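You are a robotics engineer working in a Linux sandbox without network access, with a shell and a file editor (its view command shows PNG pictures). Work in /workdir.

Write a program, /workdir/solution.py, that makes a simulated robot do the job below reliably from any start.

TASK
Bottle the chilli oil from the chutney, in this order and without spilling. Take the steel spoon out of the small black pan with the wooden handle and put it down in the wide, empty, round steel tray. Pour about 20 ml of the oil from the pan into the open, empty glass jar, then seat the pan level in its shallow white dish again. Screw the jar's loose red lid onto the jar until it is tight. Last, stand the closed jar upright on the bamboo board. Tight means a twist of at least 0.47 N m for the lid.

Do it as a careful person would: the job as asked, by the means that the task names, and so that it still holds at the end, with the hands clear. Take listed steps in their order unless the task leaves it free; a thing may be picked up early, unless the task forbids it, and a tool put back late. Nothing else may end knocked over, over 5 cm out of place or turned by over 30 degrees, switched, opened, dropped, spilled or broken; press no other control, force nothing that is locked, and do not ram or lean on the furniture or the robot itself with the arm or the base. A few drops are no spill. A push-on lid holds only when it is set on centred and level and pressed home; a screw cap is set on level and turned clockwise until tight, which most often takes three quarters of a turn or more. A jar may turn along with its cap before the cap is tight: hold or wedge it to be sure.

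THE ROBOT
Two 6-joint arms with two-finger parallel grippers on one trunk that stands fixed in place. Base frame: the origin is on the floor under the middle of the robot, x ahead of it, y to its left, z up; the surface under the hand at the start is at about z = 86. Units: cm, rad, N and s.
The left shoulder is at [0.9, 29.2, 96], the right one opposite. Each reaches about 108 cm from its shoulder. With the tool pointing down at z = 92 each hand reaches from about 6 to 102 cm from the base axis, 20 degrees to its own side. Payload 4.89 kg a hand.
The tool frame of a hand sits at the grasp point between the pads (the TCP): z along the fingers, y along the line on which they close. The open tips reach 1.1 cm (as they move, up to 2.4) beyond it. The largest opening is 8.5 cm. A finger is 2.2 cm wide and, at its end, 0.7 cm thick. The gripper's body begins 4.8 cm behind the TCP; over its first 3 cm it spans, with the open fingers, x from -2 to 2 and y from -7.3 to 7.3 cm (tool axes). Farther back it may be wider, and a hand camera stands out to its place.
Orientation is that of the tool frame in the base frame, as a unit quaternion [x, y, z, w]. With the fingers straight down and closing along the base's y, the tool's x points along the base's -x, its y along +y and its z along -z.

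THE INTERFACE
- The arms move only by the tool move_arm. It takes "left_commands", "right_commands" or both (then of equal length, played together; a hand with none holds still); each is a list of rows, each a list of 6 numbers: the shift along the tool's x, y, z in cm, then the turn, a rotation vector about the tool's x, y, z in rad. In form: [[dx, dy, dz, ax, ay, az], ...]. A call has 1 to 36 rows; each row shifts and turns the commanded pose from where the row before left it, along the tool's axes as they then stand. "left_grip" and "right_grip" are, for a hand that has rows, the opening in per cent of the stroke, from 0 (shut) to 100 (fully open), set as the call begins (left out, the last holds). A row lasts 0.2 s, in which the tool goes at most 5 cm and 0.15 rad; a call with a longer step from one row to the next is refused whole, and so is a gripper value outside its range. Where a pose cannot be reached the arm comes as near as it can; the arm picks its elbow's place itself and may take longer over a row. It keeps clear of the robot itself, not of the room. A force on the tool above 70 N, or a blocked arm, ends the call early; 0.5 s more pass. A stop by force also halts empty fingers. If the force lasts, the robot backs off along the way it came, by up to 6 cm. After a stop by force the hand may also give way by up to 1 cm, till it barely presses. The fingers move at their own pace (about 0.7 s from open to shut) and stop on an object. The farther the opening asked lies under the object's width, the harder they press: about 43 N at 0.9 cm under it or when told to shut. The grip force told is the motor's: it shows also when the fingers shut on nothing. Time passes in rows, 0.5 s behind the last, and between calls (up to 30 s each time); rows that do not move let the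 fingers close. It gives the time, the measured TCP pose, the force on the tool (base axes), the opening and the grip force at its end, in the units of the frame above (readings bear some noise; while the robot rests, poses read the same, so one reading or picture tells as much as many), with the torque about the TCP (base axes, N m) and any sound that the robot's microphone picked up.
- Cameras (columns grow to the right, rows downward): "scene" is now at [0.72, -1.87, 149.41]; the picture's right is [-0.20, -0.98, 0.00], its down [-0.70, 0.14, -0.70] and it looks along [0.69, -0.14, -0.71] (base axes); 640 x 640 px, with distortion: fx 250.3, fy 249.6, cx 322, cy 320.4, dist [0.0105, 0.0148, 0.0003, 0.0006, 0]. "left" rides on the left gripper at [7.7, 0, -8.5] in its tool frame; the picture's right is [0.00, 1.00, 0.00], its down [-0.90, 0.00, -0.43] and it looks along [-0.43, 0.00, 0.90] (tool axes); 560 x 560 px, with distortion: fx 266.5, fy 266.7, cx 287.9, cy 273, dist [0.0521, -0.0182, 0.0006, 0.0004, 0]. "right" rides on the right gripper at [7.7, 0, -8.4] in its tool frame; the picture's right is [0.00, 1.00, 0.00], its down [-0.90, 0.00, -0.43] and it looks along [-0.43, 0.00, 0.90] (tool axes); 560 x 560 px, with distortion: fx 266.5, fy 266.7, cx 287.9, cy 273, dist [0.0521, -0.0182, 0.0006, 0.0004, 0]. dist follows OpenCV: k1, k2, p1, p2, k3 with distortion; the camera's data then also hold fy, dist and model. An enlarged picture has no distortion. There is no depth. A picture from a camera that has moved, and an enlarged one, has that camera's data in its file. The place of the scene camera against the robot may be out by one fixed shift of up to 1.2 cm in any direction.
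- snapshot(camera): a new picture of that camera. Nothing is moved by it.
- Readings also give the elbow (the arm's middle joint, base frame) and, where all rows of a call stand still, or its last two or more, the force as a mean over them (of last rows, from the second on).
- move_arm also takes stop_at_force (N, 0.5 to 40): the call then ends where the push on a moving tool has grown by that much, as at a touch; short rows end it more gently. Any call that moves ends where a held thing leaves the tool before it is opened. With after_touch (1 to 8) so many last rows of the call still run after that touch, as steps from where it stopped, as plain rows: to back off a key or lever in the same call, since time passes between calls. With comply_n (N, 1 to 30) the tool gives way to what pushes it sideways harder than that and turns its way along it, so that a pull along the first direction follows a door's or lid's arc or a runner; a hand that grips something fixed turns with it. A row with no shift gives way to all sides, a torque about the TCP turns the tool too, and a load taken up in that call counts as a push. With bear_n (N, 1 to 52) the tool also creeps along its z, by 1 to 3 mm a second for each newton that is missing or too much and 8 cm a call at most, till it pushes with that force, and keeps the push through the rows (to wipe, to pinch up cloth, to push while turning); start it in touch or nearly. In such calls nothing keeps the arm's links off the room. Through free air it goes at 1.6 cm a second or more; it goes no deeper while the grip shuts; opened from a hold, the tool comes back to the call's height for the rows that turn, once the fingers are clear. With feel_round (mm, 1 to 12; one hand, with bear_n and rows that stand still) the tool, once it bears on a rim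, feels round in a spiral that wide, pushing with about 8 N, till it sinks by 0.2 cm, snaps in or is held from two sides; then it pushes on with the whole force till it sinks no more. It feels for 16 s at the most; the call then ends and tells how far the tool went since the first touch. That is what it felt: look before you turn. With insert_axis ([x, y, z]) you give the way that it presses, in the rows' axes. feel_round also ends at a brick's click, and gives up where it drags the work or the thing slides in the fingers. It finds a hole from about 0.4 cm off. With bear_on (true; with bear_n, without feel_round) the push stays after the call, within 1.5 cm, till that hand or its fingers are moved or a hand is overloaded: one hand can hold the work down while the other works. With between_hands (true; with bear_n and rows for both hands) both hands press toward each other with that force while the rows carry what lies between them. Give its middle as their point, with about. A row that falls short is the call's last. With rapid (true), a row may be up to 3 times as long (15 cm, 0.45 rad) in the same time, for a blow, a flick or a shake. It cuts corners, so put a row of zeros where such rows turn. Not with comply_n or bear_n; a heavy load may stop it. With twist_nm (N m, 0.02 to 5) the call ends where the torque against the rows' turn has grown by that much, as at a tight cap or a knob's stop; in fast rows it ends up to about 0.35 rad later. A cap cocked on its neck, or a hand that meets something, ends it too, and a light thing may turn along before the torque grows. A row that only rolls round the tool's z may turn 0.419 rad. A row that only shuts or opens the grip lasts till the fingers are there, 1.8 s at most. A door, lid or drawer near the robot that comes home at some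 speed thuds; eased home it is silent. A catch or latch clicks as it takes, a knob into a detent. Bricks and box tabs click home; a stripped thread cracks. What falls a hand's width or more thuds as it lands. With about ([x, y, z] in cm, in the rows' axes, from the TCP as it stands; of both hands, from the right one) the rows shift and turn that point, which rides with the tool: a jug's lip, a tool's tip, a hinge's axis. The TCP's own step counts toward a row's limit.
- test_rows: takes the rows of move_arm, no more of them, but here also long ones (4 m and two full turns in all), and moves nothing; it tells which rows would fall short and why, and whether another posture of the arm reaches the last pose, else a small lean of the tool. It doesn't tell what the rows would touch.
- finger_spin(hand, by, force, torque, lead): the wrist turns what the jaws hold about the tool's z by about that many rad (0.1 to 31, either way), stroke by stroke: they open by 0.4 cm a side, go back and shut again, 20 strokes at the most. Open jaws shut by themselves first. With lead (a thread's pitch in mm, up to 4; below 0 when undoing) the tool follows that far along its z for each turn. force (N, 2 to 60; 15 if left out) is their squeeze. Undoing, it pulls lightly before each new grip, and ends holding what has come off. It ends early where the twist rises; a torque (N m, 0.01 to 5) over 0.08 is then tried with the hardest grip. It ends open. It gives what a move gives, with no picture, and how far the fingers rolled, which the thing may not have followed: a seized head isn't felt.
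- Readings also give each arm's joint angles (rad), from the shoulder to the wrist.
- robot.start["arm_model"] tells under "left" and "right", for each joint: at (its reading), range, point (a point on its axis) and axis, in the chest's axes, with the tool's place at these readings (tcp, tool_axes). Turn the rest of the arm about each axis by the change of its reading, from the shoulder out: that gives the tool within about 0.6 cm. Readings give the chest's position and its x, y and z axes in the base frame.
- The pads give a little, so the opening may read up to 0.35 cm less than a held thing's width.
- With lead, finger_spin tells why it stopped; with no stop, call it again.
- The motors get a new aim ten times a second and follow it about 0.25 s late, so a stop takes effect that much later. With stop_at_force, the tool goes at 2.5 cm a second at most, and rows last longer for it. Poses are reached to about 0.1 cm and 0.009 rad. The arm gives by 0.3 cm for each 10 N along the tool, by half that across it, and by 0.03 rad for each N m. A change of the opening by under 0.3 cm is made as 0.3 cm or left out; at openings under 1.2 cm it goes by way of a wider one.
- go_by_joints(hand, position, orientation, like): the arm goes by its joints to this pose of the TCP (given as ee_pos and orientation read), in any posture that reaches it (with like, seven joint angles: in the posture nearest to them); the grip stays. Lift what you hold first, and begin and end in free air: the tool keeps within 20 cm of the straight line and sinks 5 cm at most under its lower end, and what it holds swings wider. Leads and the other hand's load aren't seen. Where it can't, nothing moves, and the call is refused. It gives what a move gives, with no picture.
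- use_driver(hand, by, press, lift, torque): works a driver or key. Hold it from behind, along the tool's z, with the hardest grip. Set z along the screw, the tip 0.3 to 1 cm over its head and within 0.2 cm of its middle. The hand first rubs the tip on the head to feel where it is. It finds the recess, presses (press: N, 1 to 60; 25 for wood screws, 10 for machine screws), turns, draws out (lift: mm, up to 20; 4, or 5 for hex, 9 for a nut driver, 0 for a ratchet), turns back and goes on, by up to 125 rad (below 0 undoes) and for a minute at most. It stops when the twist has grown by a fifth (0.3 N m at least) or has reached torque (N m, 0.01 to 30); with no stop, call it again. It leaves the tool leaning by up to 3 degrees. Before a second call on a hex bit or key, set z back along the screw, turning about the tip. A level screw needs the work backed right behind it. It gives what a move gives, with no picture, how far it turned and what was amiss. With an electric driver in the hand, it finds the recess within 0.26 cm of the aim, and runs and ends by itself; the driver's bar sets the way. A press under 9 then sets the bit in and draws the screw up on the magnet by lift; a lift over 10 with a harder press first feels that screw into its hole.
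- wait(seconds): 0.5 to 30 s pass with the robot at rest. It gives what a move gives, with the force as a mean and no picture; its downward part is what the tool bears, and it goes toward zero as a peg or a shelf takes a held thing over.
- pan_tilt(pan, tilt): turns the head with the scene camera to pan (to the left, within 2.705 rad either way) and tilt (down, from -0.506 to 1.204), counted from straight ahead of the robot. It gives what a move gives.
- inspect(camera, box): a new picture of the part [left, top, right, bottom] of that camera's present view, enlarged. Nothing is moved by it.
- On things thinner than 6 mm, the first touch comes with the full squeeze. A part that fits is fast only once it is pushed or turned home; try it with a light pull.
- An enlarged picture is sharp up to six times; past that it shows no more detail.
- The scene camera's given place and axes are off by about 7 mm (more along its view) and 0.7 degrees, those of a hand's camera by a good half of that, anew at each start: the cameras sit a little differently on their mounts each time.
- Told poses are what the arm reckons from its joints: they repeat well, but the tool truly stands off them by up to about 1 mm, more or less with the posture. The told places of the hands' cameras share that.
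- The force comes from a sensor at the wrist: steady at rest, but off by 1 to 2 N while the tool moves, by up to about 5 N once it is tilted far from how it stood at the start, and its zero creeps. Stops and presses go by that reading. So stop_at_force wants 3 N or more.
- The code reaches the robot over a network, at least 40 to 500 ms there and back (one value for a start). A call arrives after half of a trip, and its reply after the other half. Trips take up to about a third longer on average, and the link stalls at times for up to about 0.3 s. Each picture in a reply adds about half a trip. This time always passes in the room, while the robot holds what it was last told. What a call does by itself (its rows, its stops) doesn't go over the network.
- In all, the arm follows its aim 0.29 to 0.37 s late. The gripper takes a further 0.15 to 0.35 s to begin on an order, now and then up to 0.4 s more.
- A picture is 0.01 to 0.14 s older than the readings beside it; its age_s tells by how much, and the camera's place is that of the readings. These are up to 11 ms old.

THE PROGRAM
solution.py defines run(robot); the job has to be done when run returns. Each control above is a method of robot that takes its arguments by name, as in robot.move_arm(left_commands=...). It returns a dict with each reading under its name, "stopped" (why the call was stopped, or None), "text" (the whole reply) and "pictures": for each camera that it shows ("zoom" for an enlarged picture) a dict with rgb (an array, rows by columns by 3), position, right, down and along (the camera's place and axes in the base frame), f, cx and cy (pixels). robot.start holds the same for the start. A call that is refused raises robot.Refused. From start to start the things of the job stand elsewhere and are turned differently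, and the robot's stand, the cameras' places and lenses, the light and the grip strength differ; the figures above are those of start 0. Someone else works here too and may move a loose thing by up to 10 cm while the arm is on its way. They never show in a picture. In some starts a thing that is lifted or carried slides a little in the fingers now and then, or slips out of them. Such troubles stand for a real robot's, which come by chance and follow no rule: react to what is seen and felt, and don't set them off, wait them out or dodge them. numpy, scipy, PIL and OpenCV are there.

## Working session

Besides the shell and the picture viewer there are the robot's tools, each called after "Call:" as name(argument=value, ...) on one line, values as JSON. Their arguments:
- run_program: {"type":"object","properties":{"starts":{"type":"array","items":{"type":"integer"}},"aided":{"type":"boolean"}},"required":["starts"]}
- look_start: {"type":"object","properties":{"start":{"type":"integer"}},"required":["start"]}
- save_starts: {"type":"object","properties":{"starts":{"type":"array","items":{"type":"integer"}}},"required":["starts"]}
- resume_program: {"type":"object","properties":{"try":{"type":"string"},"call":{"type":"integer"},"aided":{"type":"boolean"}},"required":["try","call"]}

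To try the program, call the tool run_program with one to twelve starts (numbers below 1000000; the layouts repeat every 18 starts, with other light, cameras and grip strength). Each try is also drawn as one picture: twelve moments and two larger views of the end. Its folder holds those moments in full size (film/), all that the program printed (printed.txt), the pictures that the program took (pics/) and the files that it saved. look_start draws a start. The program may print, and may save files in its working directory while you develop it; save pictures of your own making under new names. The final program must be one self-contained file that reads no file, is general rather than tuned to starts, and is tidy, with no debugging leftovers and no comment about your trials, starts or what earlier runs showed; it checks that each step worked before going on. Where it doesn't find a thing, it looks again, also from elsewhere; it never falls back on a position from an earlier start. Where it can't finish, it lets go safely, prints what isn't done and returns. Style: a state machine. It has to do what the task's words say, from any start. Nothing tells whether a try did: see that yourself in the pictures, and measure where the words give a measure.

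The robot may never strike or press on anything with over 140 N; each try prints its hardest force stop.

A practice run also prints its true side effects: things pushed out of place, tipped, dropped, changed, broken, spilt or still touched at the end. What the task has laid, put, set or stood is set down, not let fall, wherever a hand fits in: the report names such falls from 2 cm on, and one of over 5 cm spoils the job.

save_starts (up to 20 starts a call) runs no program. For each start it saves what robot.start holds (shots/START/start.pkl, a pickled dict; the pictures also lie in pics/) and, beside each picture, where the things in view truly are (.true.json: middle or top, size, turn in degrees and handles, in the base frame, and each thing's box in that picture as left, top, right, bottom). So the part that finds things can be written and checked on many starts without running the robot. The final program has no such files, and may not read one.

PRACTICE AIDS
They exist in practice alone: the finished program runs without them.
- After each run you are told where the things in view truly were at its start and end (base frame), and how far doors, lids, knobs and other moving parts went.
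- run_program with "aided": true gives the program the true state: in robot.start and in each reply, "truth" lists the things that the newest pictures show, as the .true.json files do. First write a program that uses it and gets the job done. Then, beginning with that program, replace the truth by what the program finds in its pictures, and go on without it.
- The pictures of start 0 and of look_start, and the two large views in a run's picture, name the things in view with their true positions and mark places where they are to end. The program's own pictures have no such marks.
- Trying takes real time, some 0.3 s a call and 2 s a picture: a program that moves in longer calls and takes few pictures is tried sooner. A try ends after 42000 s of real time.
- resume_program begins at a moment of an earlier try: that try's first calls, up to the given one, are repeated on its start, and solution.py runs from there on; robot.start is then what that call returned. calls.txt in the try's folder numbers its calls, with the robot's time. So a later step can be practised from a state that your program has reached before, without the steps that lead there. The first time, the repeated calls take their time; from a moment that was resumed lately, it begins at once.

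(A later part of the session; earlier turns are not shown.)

View /tmp/e.png

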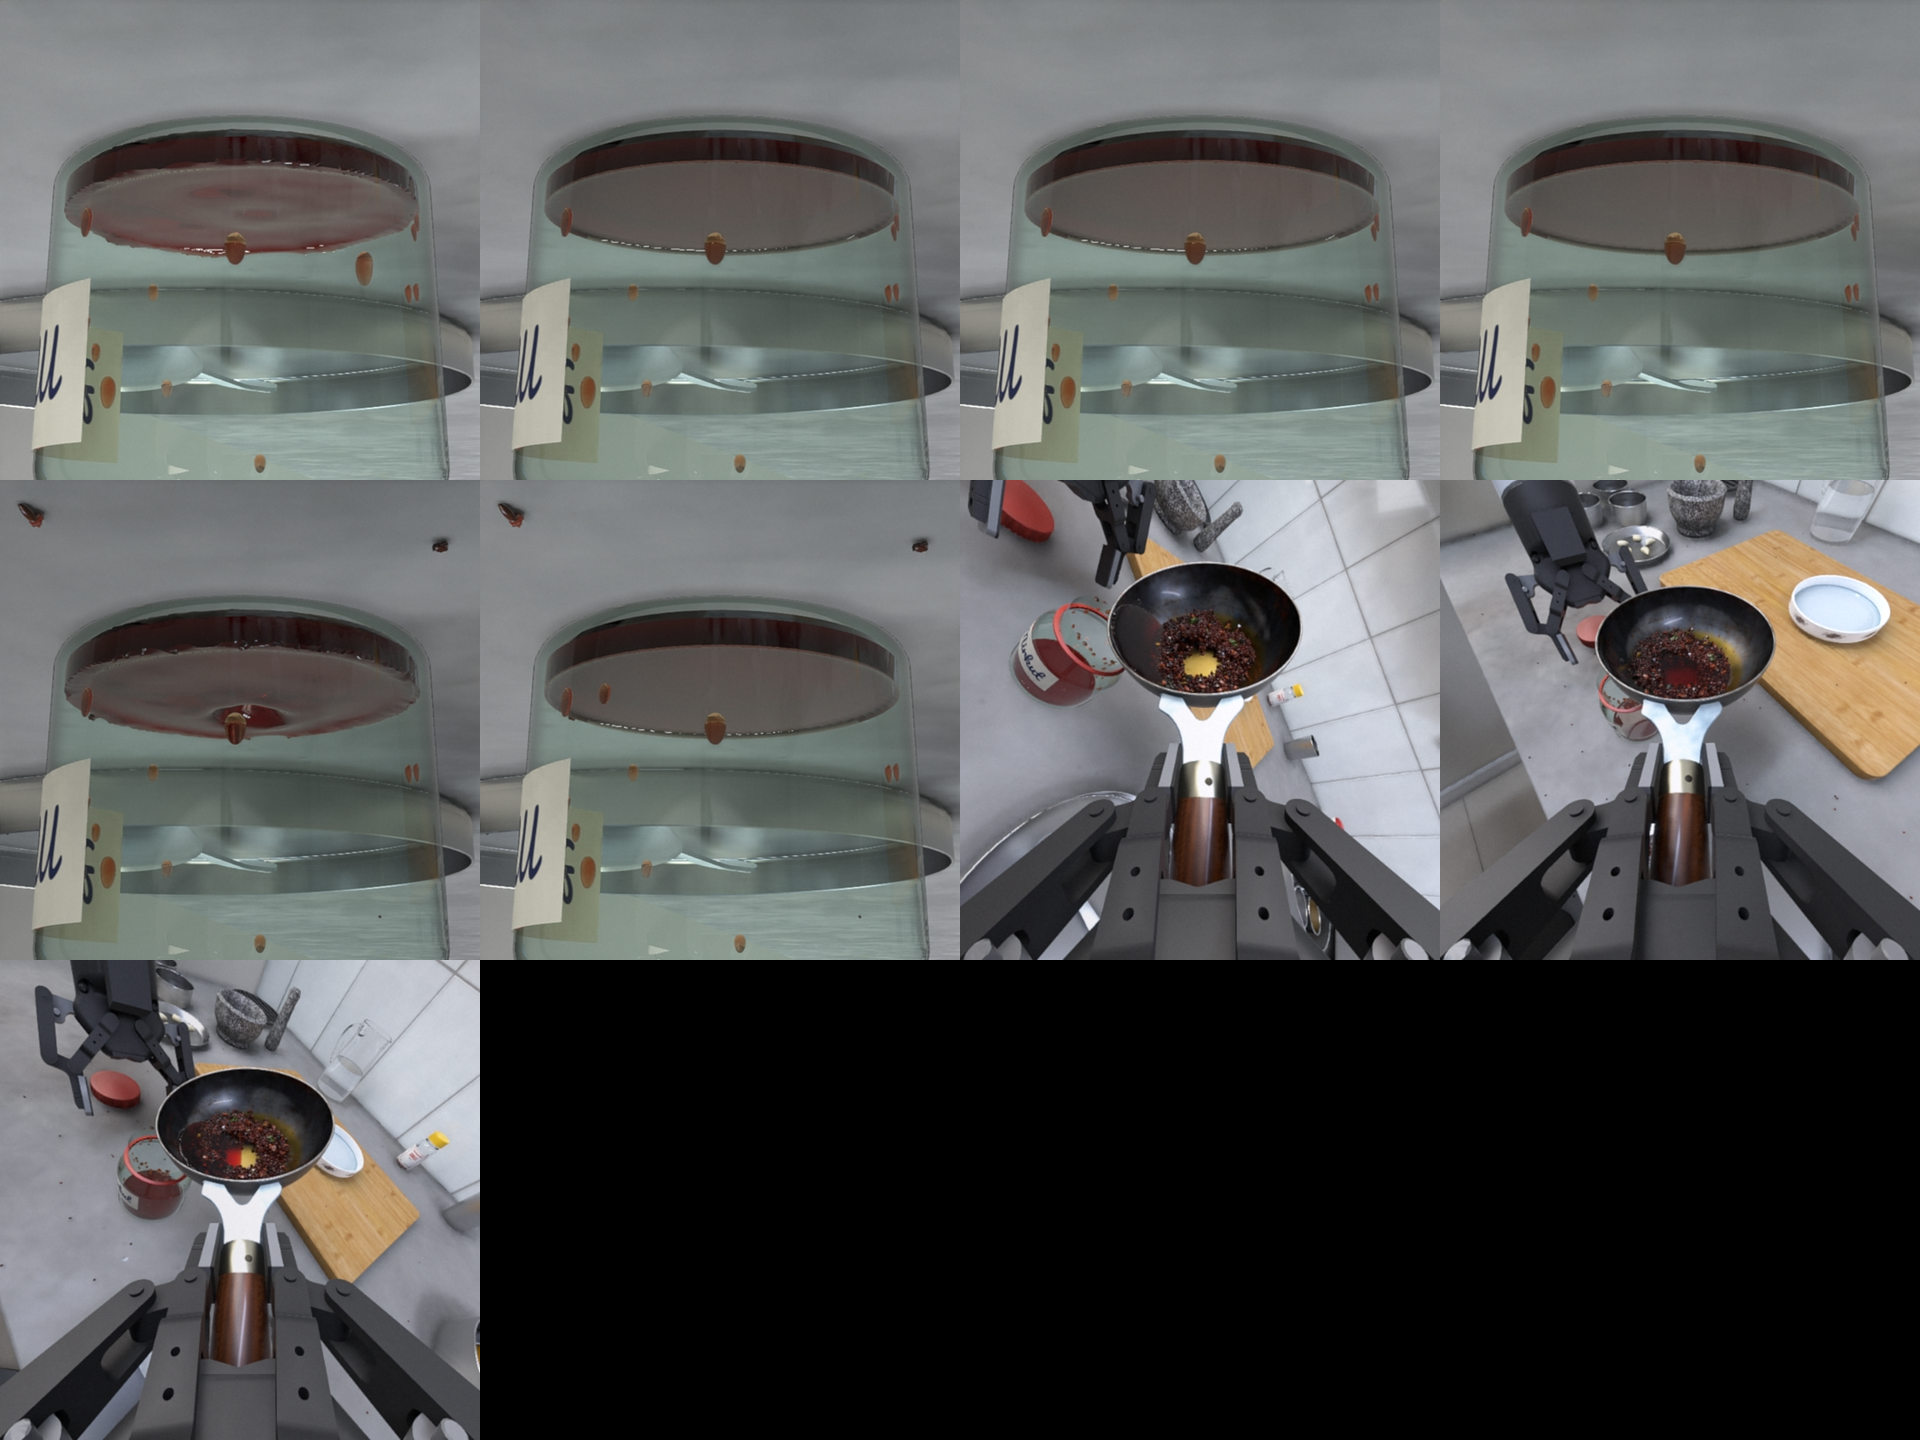

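View /tmp/f.png

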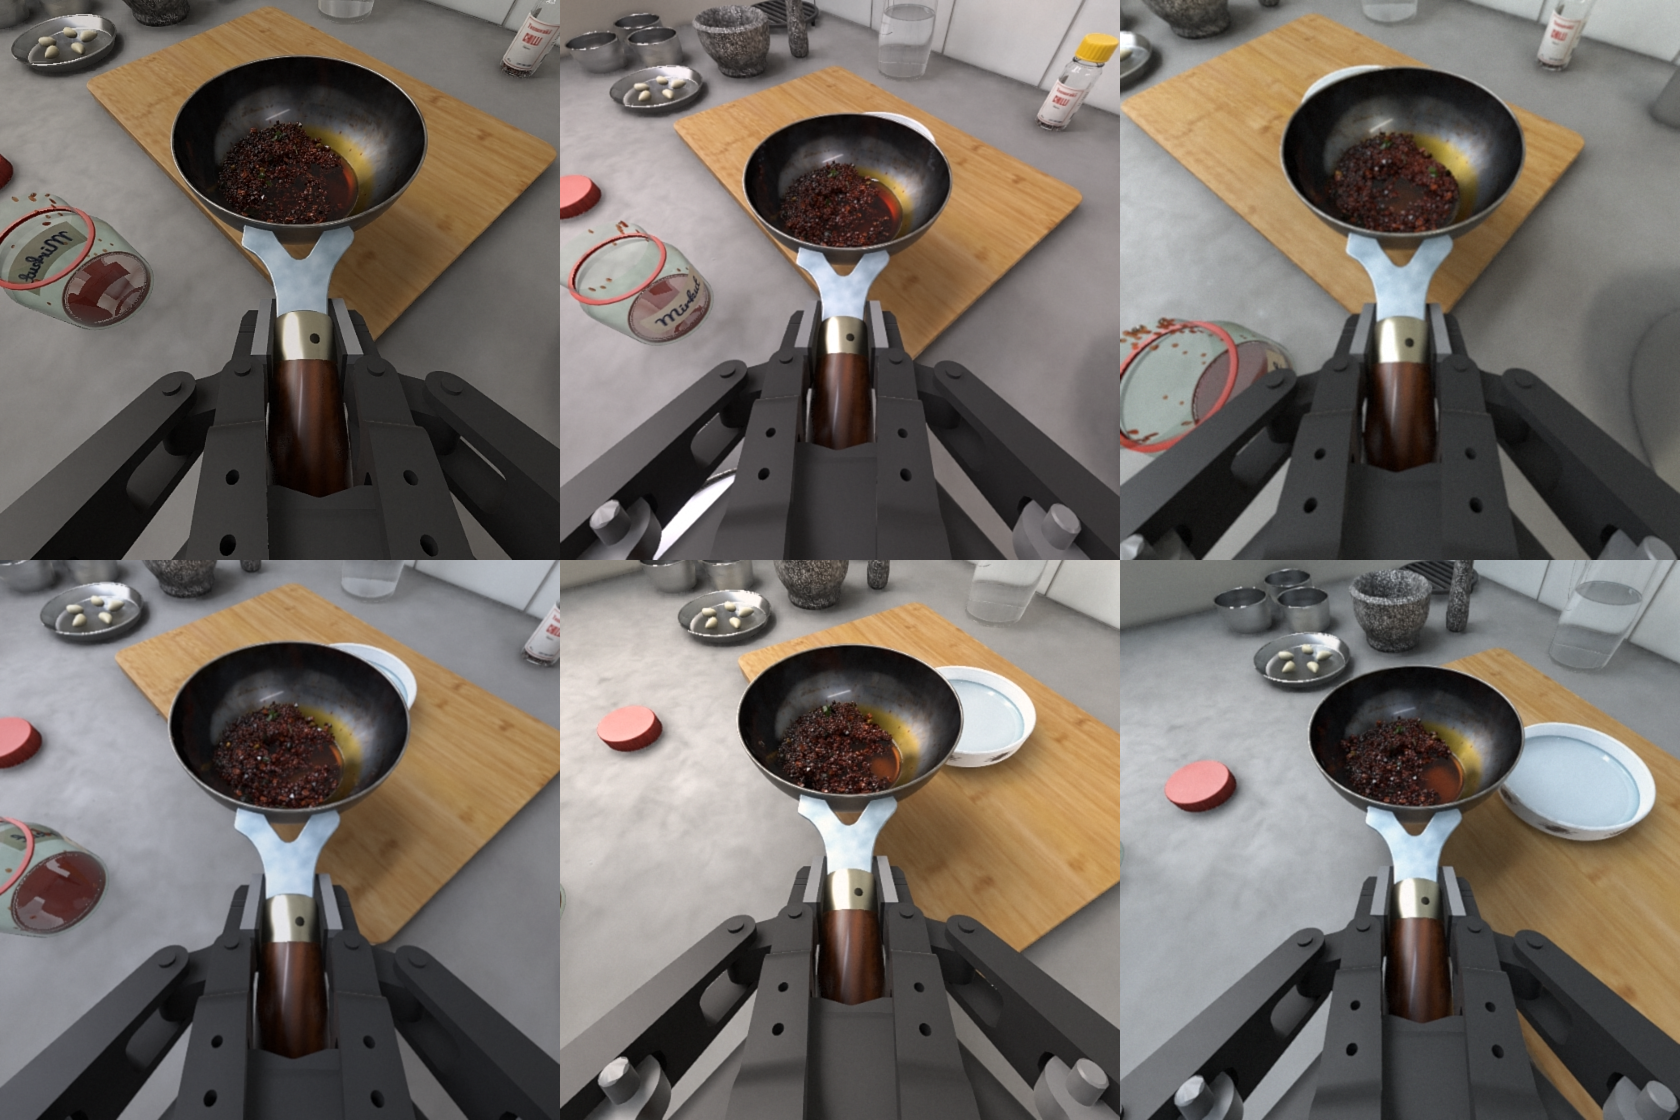

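```bash
cd /workdir && md5sum solution.py runs/036_start*/solution.py | awk '{print $1}' | sort | uniq -c; python3 -m py_compile solution.py && echo compiles; grep -n "^import\|^from" solution.py; grep -n -i "truth\|pickle\|np\.load\|imread\|imwrite\|\.save(\|[^._]open(\|debug\|todo\|trial\|start [0-9]\|run [0-9]" solution.py; grep -n "print(" solution.py; grep -h "ml of oil\|N m after\|job is" runs/036_start*/printed.txt | sort | uniq -c
```

```text
     13 f8fcddd1806db2052883df94d1af379b
compiles
7:from collections import Counter, namedtuple
8:from functools import cached_property
10:import cv2
11:import numpy as np
12:from numpy.lib.stride_tricks import sliding_window_view
13:from scipy.ndimage import gaussian_filter1d, map_coordinates
14:from scipy.optimize import least_squares
15:from scipy.spatial.transform import Rotation
533:    def open(self, opening=STROKE):
627:            print(f"{self.left.readings['t']:5.0f} s  {state}")
634:                print(f"         {trouble}")
639:        print("Not done: " + "; ".join(missing) if missing else "The job is done.")
650:                print(f"         {trouble}")
1046:        print(f"         {self.oil:.0f} ml of oil are in the jar")
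1283:        print(f"         the lid took {max(twists):.2f} N m after {self.turned:.0f} degrees")
      2          17 ml of oil are in the jar
      4          18 ml of oil are in the jar
      4          19 ml of oil are in the jar
      4          20 ml of oil are in the jar
      1          8 ml of oil are in the jar
      2          the lid took 0.68 N m after 260 degrees
      1          the lid took 0.69 N m after 260 degrees
      1          the lid took 0.69 N m after 261 degrees
      1          the lid took 0.71 N m after 260 degrees
      1          the lid took 0.71 N m after 262 degrees
      1          the lid took 0.72 N m after 261 degrees
      1          the lid took 0.73 N m after 262 degrees
      1          the lid took 0.73 N m after 266 degrees
      1          the lid took 0.74 N m after 261 degrees
      1          the lid took 0.74 N m after 263 degrees
      1          the lid took 0.75 N m after 262 degrees
     12 The job is done.
```

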